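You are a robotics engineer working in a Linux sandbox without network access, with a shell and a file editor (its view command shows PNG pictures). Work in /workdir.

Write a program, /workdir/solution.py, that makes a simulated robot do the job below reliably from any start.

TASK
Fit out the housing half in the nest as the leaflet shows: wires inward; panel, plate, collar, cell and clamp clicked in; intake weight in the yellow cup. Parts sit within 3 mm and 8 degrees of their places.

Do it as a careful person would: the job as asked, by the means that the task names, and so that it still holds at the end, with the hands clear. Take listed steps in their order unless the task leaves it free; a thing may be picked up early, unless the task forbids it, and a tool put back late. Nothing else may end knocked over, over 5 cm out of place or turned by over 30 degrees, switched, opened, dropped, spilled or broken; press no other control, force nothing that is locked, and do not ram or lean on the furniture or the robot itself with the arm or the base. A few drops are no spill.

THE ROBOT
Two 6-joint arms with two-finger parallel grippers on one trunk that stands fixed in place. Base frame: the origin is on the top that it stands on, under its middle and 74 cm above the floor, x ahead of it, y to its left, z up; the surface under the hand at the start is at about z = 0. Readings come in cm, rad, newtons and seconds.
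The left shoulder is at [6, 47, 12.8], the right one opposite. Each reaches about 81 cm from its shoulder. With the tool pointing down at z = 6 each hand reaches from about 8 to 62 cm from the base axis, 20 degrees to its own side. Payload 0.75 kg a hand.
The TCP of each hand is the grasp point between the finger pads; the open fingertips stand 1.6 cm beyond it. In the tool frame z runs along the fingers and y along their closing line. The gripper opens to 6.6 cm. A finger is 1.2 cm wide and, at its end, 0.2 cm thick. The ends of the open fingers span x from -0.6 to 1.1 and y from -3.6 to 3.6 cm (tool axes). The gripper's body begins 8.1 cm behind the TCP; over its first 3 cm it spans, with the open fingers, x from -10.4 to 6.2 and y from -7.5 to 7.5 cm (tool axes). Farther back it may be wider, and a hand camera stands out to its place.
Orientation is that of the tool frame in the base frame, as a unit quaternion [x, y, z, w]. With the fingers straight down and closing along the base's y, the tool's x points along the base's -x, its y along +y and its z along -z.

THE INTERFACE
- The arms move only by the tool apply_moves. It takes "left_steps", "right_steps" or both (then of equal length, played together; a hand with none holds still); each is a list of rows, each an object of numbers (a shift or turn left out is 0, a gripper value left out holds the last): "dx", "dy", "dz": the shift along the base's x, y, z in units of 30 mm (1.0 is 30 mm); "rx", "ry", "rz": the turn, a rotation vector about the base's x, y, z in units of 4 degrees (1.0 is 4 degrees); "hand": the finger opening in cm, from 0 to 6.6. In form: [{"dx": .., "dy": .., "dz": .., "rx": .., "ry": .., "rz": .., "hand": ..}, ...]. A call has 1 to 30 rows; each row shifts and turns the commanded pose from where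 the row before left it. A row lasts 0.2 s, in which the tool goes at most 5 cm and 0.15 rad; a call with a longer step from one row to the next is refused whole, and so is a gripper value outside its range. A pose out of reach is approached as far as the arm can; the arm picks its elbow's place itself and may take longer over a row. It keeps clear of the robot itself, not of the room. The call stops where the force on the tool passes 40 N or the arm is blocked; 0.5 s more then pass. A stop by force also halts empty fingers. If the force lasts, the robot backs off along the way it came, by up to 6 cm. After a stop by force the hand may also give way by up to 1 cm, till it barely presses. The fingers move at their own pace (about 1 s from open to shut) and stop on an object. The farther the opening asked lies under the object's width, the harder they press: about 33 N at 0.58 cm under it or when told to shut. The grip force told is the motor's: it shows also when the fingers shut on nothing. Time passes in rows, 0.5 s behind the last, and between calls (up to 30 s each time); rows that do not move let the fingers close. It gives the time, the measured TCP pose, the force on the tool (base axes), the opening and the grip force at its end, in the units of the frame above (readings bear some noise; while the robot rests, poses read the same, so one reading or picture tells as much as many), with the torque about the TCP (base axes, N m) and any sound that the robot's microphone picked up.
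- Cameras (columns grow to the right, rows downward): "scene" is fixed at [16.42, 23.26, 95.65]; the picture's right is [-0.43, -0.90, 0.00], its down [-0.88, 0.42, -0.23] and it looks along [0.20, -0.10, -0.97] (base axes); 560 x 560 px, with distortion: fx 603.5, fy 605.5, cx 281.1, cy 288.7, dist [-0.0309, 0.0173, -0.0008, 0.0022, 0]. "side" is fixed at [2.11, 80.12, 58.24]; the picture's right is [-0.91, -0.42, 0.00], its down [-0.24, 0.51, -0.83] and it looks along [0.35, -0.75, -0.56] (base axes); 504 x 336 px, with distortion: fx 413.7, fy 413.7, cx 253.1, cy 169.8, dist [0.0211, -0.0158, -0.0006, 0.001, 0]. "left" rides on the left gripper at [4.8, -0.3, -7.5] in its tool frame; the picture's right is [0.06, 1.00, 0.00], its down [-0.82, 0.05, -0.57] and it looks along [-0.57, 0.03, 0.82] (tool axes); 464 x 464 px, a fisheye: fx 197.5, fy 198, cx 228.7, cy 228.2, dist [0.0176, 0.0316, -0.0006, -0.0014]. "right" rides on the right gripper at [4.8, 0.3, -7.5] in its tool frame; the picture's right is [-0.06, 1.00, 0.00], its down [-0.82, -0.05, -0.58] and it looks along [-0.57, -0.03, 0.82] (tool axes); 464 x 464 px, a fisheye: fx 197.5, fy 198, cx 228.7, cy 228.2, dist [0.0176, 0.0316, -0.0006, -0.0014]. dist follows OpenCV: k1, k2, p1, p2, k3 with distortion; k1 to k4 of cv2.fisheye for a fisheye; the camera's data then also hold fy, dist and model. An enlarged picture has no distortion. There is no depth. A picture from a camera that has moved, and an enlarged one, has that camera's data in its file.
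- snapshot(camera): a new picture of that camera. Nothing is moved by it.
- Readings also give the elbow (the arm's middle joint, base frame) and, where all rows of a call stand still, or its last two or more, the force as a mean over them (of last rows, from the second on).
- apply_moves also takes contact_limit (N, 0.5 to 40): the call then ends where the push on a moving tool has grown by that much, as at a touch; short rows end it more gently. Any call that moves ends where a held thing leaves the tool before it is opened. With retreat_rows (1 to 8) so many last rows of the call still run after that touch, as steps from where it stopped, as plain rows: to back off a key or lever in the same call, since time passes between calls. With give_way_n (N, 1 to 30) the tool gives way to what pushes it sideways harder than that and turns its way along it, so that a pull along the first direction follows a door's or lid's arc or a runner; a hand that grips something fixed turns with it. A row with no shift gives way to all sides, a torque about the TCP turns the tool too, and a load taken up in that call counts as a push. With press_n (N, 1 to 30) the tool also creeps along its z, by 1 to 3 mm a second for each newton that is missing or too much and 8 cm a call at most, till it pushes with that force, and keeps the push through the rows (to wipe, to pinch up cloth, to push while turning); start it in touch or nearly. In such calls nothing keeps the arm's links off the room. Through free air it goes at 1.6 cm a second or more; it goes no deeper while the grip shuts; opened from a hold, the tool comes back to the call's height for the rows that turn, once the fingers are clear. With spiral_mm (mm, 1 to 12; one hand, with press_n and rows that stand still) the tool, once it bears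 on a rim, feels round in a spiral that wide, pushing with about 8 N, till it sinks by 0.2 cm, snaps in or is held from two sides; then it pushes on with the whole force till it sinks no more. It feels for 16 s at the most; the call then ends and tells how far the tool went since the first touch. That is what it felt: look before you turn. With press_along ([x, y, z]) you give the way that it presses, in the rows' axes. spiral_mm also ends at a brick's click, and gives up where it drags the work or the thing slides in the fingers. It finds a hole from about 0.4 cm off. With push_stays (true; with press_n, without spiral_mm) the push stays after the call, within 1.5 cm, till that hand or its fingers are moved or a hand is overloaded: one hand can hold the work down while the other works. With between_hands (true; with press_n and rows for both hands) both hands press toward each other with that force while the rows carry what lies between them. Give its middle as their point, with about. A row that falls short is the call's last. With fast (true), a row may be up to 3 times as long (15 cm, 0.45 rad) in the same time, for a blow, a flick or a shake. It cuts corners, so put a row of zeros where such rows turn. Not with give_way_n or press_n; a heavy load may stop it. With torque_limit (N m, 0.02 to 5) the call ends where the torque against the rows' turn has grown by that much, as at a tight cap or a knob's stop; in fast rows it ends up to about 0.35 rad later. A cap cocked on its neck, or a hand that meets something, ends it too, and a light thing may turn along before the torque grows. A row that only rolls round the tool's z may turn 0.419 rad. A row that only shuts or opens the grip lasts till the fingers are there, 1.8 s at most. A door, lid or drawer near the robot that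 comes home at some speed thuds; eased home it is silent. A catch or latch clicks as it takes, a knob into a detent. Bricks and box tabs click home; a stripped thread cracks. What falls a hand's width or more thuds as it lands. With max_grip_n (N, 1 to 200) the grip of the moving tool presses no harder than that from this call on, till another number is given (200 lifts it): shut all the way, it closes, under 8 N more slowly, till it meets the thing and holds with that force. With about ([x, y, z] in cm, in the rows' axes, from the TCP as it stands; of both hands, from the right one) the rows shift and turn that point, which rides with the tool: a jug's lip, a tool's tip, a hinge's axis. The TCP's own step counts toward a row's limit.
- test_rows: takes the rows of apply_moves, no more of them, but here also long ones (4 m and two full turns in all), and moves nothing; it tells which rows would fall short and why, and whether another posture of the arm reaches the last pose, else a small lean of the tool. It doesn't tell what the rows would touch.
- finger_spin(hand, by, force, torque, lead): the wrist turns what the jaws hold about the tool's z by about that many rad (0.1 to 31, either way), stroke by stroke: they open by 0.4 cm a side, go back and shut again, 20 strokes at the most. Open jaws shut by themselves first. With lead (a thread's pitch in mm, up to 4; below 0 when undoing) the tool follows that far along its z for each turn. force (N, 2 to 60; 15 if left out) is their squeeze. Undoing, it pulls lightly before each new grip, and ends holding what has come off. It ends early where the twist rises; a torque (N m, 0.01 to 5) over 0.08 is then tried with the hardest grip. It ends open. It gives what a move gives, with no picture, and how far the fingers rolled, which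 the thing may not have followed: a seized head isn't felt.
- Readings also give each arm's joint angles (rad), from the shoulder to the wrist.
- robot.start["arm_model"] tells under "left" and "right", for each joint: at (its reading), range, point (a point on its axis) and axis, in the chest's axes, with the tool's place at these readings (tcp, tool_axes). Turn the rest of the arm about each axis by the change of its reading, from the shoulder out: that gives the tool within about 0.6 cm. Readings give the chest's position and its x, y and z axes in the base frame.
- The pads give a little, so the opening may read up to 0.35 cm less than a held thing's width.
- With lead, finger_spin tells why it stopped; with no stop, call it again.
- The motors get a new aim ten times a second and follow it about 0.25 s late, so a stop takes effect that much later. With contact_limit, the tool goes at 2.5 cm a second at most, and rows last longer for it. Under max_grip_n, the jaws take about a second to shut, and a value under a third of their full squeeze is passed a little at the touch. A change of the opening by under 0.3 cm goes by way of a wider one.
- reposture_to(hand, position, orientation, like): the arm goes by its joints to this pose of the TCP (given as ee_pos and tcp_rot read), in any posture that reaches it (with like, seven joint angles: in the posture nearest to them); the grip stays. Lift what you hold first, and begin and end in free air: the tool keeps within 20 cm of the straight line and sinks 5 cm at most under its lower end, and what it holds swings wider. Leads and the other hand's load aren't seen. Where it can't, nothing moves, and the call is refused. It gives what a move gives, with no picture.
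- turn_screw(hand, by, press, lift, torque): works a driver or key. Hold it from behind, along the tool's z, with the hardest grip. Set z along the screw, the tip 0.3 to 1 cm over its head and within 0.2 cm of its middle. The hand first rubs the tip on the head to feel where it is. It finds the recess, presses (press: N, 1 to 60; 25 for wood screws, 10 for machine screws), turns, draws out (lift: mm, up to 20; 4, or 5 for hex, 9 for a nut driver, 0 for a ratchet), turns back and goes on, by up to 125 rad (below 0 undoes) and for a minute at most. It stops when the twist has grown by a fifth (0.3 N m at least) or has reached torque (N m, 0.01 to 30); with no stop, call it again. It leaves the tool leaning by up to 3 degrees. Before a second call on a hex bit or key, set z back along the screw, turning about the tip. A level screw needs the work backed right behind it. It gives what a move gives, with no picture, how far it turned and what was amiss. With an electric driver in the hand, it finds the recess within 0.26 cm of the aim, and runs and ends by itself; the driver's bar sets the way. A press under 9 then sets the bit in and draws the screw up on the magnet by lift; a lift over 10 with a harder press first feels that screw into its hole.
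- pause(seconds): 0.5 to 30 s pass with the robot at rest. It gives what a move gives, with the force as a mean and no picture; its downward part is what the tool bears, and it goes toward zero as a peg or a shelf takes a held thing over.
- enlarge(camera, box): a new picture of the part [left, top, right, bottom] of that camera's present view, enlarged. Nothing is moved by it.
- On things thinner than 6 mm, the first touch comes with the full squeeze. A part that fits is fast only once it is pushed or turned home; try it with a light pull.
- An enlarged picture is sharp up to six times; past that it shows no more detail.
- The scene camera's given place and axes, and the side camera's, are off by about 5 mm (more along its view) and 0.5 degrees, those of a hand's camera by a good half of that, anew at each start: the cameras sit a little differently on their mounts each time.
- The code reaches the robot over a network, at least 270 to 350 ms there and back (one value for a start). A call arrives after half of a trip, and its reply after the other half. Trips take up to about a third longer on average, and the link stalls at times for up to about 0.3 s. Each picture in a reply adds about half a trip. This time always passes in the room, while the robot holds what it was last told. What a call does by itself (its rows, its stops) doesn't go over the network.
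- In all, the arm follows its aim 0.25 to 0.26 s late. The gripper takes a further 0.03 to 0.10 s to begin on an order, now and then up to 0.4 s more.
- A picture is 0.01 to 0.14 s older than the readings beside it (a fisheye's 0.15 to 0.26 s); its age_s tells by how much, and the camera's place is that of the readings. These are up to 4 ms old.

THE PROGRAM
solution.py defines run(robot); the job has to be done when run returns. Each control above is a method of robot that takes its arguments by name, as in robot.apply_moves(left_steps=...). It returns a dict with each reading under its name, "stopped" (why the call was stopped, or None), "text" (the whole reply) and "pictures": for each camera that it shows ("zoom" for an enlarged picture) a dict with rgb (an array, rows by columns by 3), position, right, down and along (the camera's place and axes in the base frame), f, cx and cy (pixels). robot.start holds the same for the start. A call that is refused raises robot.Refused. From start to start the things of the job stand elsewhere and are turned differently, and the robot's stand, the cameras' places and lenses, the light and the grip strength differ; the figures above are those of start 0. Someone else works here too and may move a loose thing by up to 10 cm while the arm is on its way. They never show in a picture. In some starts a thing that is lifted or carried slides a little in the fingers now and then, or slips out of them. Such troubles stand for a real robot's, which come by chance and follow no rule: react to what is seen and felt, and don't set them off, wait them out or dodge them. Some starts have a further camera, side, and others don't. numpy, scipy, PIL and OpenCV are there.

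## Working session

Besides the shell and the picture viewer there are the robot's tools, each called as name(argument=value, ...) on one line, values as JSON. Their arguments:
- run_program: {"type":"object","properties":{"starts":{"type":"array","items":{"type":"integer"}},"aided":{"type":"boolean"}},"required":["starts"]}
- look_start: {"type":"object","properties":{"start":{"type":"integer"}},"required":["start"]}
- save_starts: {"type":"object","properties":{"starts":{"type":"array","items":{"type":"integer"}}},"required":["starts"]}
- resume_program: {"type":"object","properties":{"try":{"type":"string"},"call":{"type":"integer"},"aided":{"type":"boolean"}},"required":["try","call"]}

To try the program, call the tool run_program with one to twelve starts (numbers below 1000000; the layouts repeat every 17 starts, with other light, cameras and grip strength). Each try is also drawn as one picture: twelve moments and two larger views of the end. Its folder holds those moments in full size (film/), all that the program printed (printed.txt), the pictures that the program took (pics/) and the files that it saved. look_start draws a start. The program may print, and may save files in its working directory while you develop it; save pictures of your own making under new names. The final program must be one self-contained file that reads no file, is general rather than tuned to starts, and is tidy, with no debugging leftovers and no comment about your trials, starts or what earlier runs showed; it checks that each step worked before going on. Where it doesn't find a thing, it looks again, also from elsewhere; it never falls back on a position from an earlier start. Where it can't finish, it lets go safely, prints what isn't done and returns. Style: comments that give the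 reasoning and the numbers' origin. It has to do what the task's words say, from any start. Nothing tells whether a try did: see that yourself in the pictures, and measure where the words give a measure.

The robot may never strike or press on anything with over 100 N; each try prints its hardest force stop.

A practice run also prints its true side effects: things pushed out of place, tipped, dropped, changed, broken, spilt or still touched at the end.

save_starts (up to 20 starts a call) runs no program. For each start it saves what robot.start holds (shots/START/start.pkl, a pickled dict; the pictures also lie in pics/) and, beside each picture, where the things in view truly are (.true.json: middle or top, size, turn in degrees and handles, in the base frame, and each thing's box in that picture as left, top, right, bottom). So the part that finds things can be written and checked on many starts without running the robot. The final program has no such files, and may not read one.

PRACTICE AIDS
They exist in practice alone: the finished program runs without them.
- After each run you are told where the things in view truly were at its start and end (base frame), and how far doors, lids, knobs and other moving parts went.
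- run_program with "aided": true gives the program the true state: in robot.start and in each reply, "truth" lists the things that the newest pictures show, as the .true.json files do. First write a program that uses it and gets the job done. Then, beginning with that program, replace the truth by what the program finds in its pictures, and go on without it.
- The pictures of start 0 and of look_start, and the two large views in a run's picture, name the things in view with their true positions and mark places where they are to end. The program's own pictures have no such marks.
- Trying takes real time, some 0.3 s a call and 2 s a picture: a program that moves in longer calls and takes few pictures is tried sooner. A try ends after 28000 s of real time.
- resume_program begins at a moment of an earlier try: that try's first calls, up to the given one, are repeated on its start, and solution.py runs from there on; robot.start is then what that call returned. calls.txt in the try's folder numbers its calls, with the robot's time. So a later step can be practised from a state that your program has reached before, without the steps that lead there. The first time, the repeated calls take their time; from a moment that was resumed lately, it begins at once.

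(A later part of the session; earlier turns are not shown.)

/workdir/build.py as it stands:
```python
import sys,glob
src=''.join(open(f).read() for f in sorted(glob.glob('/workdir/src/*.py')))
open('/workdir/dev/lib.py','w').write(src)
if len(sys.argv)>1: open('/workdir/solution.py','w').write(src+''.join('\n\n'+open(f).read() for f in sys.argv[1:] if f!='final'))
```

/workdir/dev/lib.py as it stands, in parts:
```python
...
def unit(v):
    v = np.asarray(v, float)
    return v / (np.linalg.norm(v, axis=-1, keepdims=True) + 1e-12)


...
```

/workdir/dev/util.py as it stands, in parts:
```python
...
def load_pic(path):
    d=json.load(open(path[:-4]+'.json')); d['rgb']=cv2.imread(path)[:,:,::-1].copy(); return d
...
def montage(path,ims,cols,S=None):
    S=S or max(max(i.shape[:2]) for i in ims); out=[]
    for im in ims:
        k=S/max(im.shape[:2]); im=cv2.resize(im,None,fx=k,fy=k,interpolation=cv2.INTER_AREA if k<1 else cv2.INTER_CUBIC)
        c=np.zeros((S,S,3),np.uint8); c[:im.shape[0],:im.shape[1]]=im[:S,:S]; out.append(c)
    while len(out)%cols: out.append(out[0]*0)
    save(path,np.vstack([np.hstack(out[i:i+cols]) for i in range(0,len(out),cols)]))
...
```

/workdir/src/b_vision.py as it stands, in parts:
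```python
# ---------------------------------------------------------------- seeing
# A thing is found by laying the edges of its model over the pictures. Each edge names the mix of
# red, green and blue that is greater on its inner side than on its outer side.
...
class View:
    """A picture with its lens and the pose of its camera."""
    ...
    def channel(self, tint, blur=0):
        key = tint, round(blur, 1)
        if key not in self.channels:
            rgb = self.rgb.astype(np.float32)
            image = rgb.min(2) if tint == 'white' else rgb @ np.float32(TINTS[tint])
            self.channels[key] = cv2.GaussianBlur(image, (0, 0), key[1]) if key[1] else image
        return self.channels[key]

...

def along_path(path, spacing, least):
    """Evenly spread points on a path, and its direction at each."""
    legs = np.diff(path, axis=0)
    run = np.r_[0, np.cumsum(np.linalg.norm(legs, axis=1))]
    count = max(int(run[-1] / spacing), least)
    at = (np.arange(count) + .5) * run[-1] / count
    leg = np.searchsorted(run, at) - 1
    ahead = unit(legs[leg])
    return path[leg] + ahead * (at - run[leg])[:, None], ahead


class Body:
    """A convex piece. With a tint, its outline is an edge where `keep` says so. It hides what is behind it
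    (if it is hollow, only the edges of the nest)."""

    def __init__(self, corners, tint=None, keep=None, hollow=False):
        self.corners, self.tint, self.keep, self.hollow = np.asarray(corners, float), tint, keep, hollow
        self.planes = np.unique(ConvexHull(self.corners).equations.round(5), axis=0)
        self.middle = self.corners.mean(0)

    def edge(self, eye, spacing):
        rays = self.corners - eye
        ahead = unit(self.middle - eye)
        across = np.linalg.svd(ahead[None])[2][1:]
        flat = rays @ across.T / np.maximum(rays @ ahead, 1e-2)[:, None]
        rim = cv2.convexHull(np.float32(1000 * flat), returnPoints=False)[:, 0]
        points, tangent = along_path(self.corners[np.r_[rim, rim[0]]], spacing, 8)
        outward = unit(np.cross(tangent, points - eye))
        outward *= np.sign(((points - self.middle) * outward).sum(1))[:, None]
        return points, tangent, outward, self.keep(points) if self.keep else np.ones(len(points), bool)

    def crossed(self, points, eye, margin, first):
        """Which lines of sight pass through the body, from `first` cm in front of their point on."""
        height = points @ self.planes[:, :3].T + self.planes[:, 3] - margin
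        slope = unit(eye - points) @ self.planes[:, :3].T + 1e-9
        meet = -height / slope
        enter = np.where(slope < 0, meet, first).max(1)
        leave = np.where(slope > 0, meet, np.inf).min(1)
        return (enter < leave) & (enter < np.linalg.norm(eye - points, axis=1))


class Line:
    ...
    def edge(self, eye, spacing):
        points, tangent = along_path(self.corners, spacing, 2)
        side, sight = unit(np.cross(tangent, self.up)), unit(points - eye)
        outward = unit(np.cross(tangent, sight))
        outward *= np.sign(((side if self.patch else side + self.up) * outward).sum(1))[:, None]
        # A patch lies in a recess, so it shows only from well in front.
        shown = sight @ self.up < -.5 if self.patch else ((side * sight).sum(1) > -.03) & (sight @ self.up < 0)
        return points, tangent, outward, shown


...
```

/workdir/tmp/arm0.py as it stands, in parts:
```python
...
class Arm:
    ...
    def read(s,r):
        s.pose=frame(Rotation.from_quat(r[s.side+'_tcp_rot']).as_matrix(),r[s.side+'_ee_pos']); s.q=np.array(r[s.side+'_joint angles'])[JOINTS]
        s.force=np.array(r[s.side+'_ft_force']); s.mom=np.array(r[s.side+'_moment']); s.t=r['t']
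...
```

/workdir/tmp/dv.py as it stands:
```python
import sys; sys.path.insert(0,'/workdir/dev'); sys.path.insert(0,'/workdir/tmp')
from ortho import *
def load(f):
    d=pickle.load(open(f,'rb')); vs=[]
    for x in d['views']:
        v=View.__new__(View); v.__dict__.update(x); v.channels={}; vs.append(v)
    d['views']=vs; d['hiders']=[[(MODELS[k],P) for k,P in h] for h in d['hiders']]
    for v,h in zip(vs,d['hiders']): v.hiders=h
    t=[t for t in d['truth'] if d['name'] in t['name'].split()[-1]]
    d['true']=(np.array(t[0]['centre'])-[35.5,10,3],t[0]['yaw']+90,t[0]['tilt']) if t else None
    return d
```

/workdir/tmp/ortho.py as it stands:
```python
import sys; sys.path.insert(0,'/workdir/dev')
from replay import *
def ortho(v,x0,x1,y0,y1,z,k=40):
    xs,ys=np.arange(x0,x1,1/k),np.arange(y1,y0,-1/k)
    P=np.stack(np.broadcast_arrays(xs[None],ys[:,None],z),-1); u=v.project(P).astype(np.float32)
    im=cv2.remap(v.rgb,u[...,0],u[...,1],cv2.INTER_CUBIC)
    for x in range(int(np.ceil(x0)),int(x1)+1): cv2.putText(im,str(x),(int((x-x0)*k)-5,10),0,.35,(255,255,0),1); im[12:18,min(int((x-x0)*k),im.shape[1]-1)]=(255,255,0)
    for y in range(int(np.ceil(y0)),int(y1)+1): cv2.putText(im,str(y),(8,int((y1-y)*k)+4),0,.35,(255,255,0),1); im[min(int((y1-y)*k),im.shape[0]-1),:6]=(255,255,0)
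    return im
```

View /workdir/tmp/m.png

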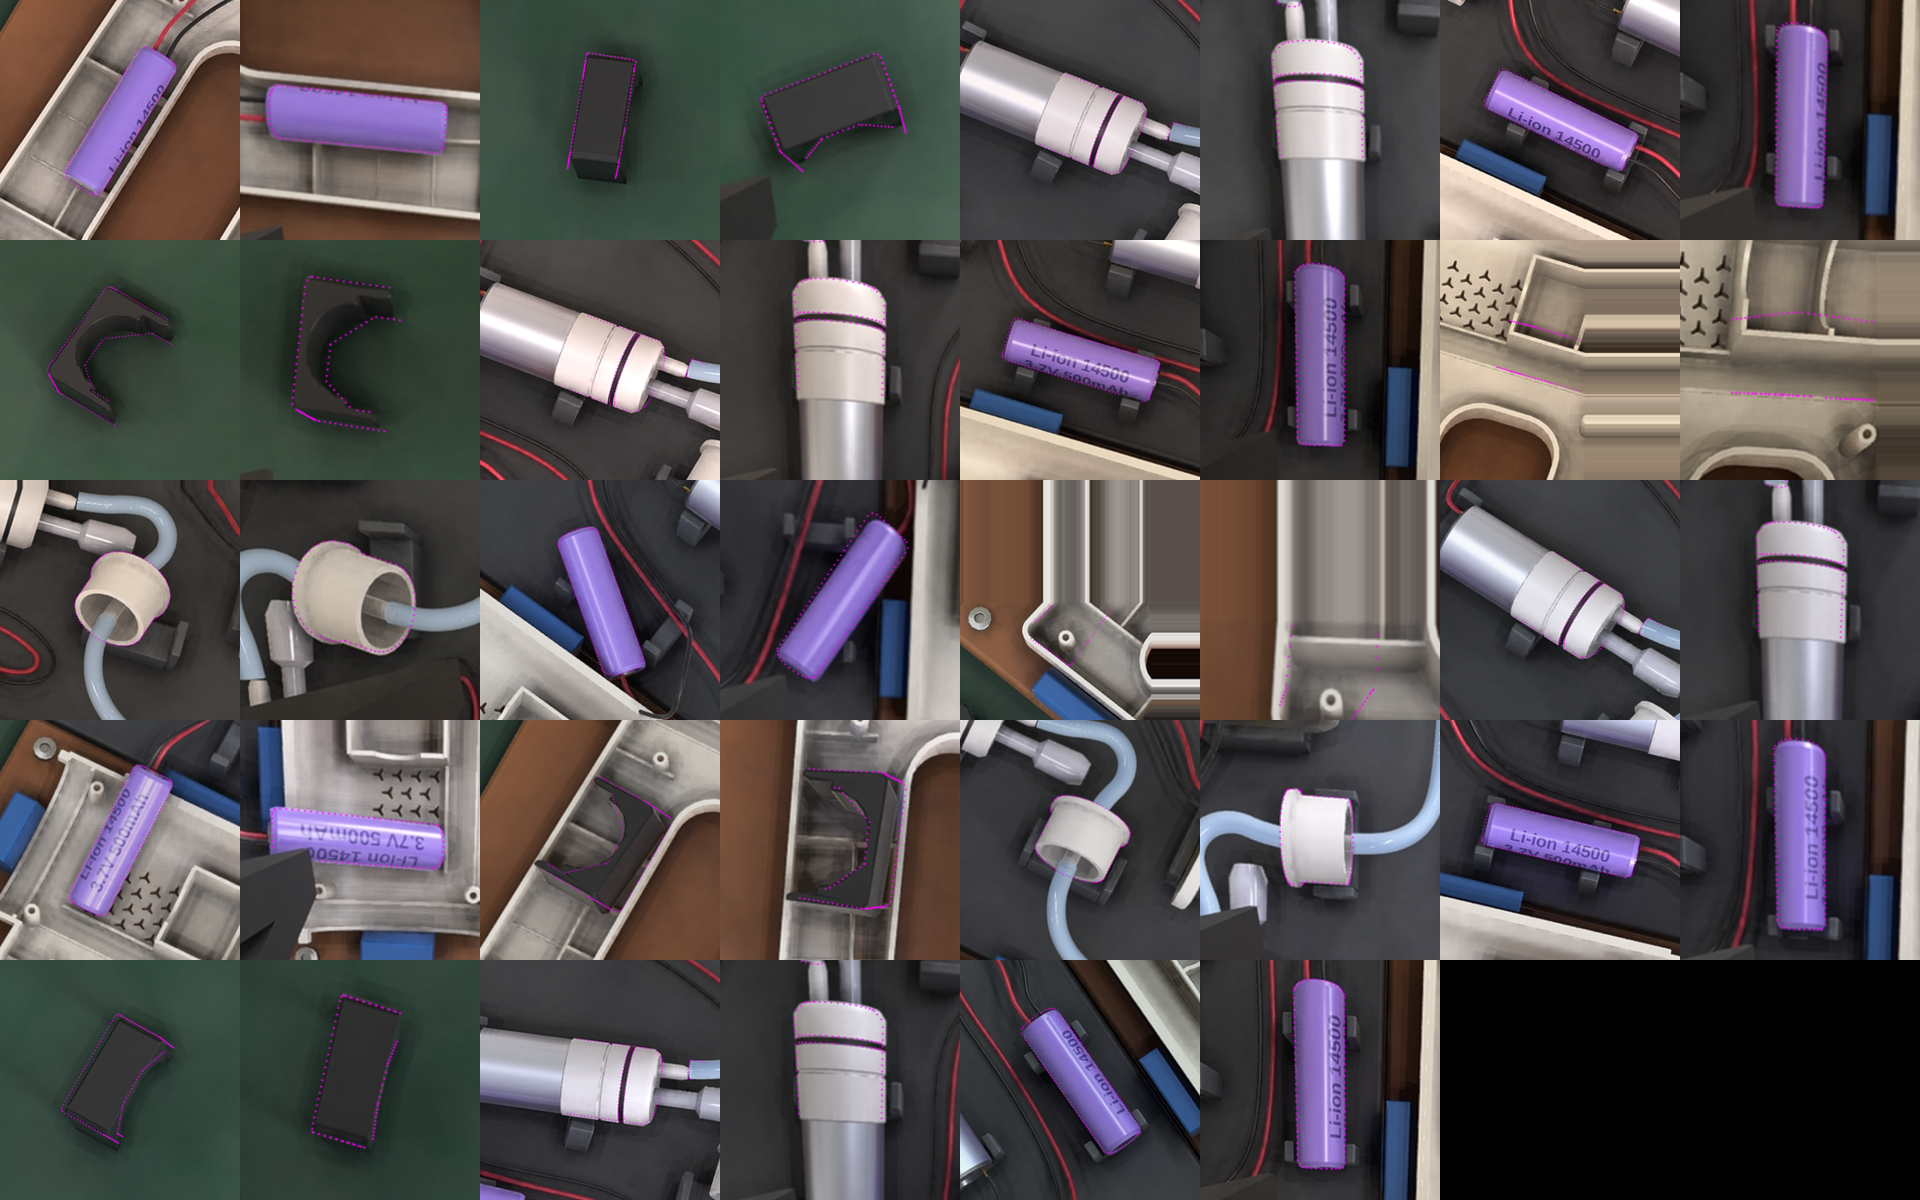

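```bash
cd /workdir && python3 - <<'E'
p='src/b_vision.py'; s=open(p).read()
def rep(a,b):
    global s
    assert s.count(a)>=1,(a,s.count(a))
    s=s.replace(a,b)
old=s[s.index("# A thing is found by"):s.index("Edges = ")]
rep(old,'''# A thing is found by laying the edges of its model over the pictures. Each edge names a tint: a measure
# of colour that is greater on its inner side than on its outer side.
def blackness(rgb):
    """Black is dark (under 80) and has no hue, while the mat is dark but green, in the shade too."""
    rgb = cv2.GaussianBlur(rgb, (0, 0), .7)
    grey = rgb.mean(2)
    return -np.minimum(120 * np.ptp(rgb, axis=2) / (grey + 15) + np.maximum(grey - 80, 0), 55)


def mix(*weights):
    return lambda rgb: rgb @ np.float32(weights)


TINTS = dict(blue=mix(-1, 0, 1), brown=mix(1, -.5, -.5), yellow=mix(0, 1, -1), purple=mix(0, -1, 1), dark=mix(-.5, -.5, 0),
             white=lambda rgb: rgb.min(2), black=blackness)
''')
rep('''            rgb = self.rgb.astype(np.float32)
            image = rgb.min(2) if tint == 'white' else rgb @ np.float32(TINTS[tint])
            self.channels[key] = cv2.GaussianBlur(image, (0, 0), key[1]) if key[1] else image
''','''            self.channels[key] = cv2.GaussianBlur(self.channel(tint), (0, 0), blur) if key[1] else TINTS[tint](np.float32(self.rgb))
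''')
old=s[s.index("def along_path("):s.index("class Body")]
rep(old,'''def along_path(path, eye, spacing, least):
    """Points on a path that look evenly spread from the eye, and its direction at each."""
    legs = np.diff(path, axis=0)
    run = np.r_[0, np.cumsum(np.linalg.norm(np.cross(legs, unit(path[1:] - eye)), axis=1) + 1e-9)]
    count = max(int(run[-1] / spacing), least)
    at = (np.arange(count) + .5) * run[-1] / count
    leg = np.searchsorted(run, at) - 1
    return path[leg] + legs[leg] * ((at - run[leg]) / np.diff(run)[leg])[:, None], unit(legs[leg])


''')
rep("along_path(self.corners[np.r_[rim, rim[0]]], spacing, 8)","along_path(self.corners[np.r_[rim, rim[0]]], eye, spacing, 8)")
rep("along_path(self.corners, spacing,","along_path(self.corners, eye, spacing,")
open(p,'w').write(s)
E
python3 build.py; python3 - <<'E'
import sys; sys.path.insert(0,'/workdir/tmp')
from dv import *
ims=[]
for f in sorted(glob.glob('runs/026*/drop_clamp.pkl')):
    d=load(f)
    for v in (d['views'][2],d['views'][1]): ims.append(np.repeat(np.uint8((v.channel('black')+55)*4.6)[...,None],3,2))
for s in (0,3,9,16):
    v=View(load_pic(f'shots/{s}/pics/000_scene.png')); ims.append(np.repeat(np.uint8((v.channel('black')+55)*4.6)[...,None],3,2))
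montage('tmp/m.png',ims,8,240)
E
```

```text
(no output)
```

View /workdir/tmp/m.png

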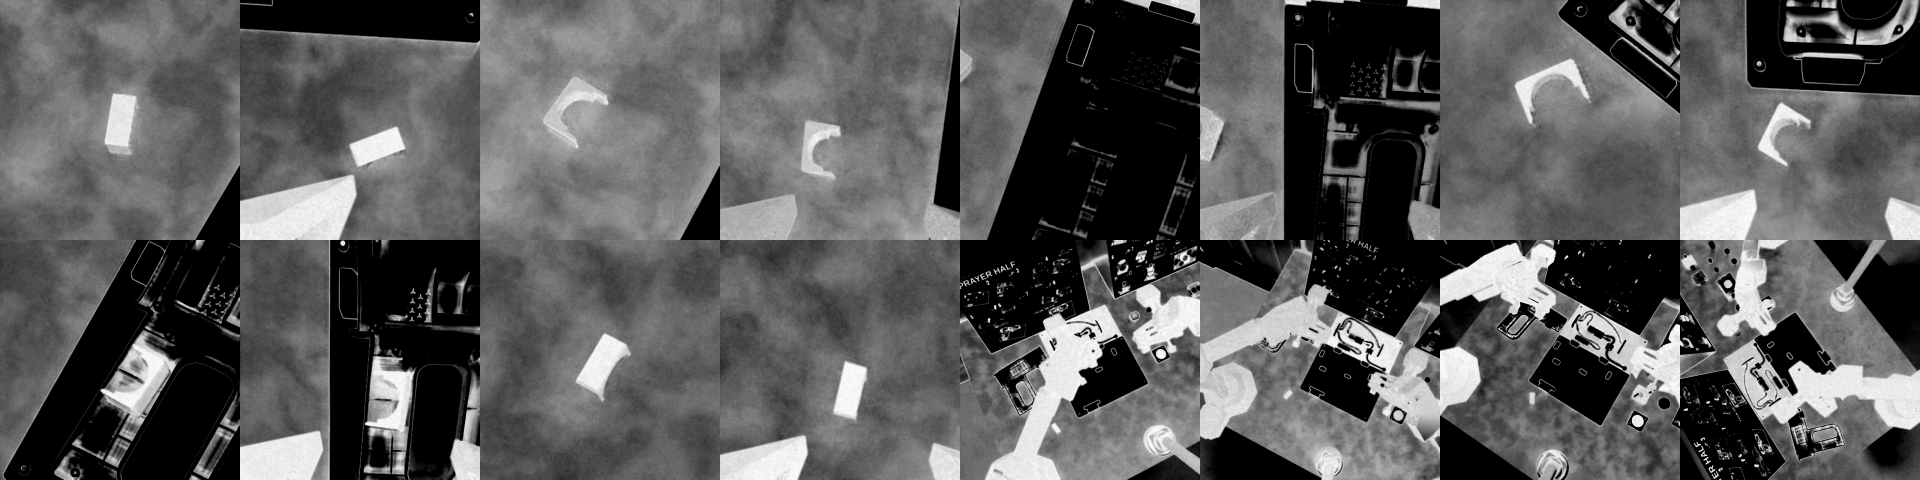

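```bash
cd /workdir && python3 - <<'E'
p='src/b_vision.py'; s=open(p).read()
old=s[s.index("def blackness"):s.index("def mix(")]
s=s.replace(old,'''def blackness(rgb):
    """Black is dark and has no hue, while the mat is as dark but green, in the shade too. A warm or cool
    cast leaves the share of green alone. Past 85, where the mat lies, all is equally far from black."""
    rgb = cv2.GaussianBlur(rgb, (0, 0), .7)
    grey = rgb.mean(2)
    return -np.minimum(250 * np.abs(rgb[..., 1] - grey) / (grey + 15) + grey / 2, 85)


''')
open(p,'w').write(s)
E
python3 build.py; python3 - <<'E'
import sys; sys.path.insert(0,'/workdir/tmp')
from dv import *
ims=[]
for f in sorted(glob.glob('runs/026*/drop_clamp.pkl')):
    d=load(f)
    for v in (d['views'][2],d['views'][1]): ims.append(np.repeat(np.uint8((v.channel('black')+85)*3)[...,None],3,2))
for s in (0,3,9,16):
    v=View(load_pic(f'shots/{s}/pics/000_scene.png')); ims.append(np.repeat(np.uint8((v.channel('black')+85)*3)[...,None],3,2))
montage('tmp/m2.png',ims,8,240)
E
python3 tmp/tf.py 'runs/026*/drop_clamp.pkl'; python3 -c "
import cv2,numpy as np
cv2.imwrite('/workdir/tmp/m.png',np.vstack([cv2.imread('/workdir/tmp/m2.png'),cv2.imread('/workdir/tmp/m.png')]))"
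```

```text
start1 clamp true (array([-8.9, 20.7, -1.7]), 22.0, 0) rough [-9.3 20.4 -0.6] -> [-9.  20.9 -2.1  9.4 -0.3 22.2] 0.87 9.3s 21.2s
start10 clamp true (array([-7.7, 22.1, -2.2]), -7.0, 90) rough [-8.  21.4 -0.3] -> [ -7.8  21.6  -1.7 -89.6   0.1  -4.9] 0.77 8.4s 22.8s
start11 clamp true (array([-4.4, 18.9, -2.2]), 88.0, 90) rough [-6.6  4.6 -1.5] -> [ -6.5   4.3  -2.  -21.2  17.8  -5.1] 0.38 9.0s 21.1s
start12 clamp true (array([-19.9,   9.3,  -2.2]), -22.0, 90) rough [-20.    8.5  -0.1] -> [-20.    9.   -2.2 -89.4  -0.7 -27.3] 0.72 10.0s 24.2s
start13 clamp true (array([-7.5,  7.5,  0. ]), -10.0, 71) rough [-7.   7.8 -0.8] -> [ -7.2   7.6  -0.5  62.7 -12.4  -2.8] 0.57 12.6s 25.8s
start14 clamp true (array([-12. ,  23.4,  -1.7]), -14.0, 0) rough [-12.3  22.6  -0.7] -> [-12.1  23.3  -1.6   1.5  -1.3 -13.8] 0.69 11.3s 25.3s
```

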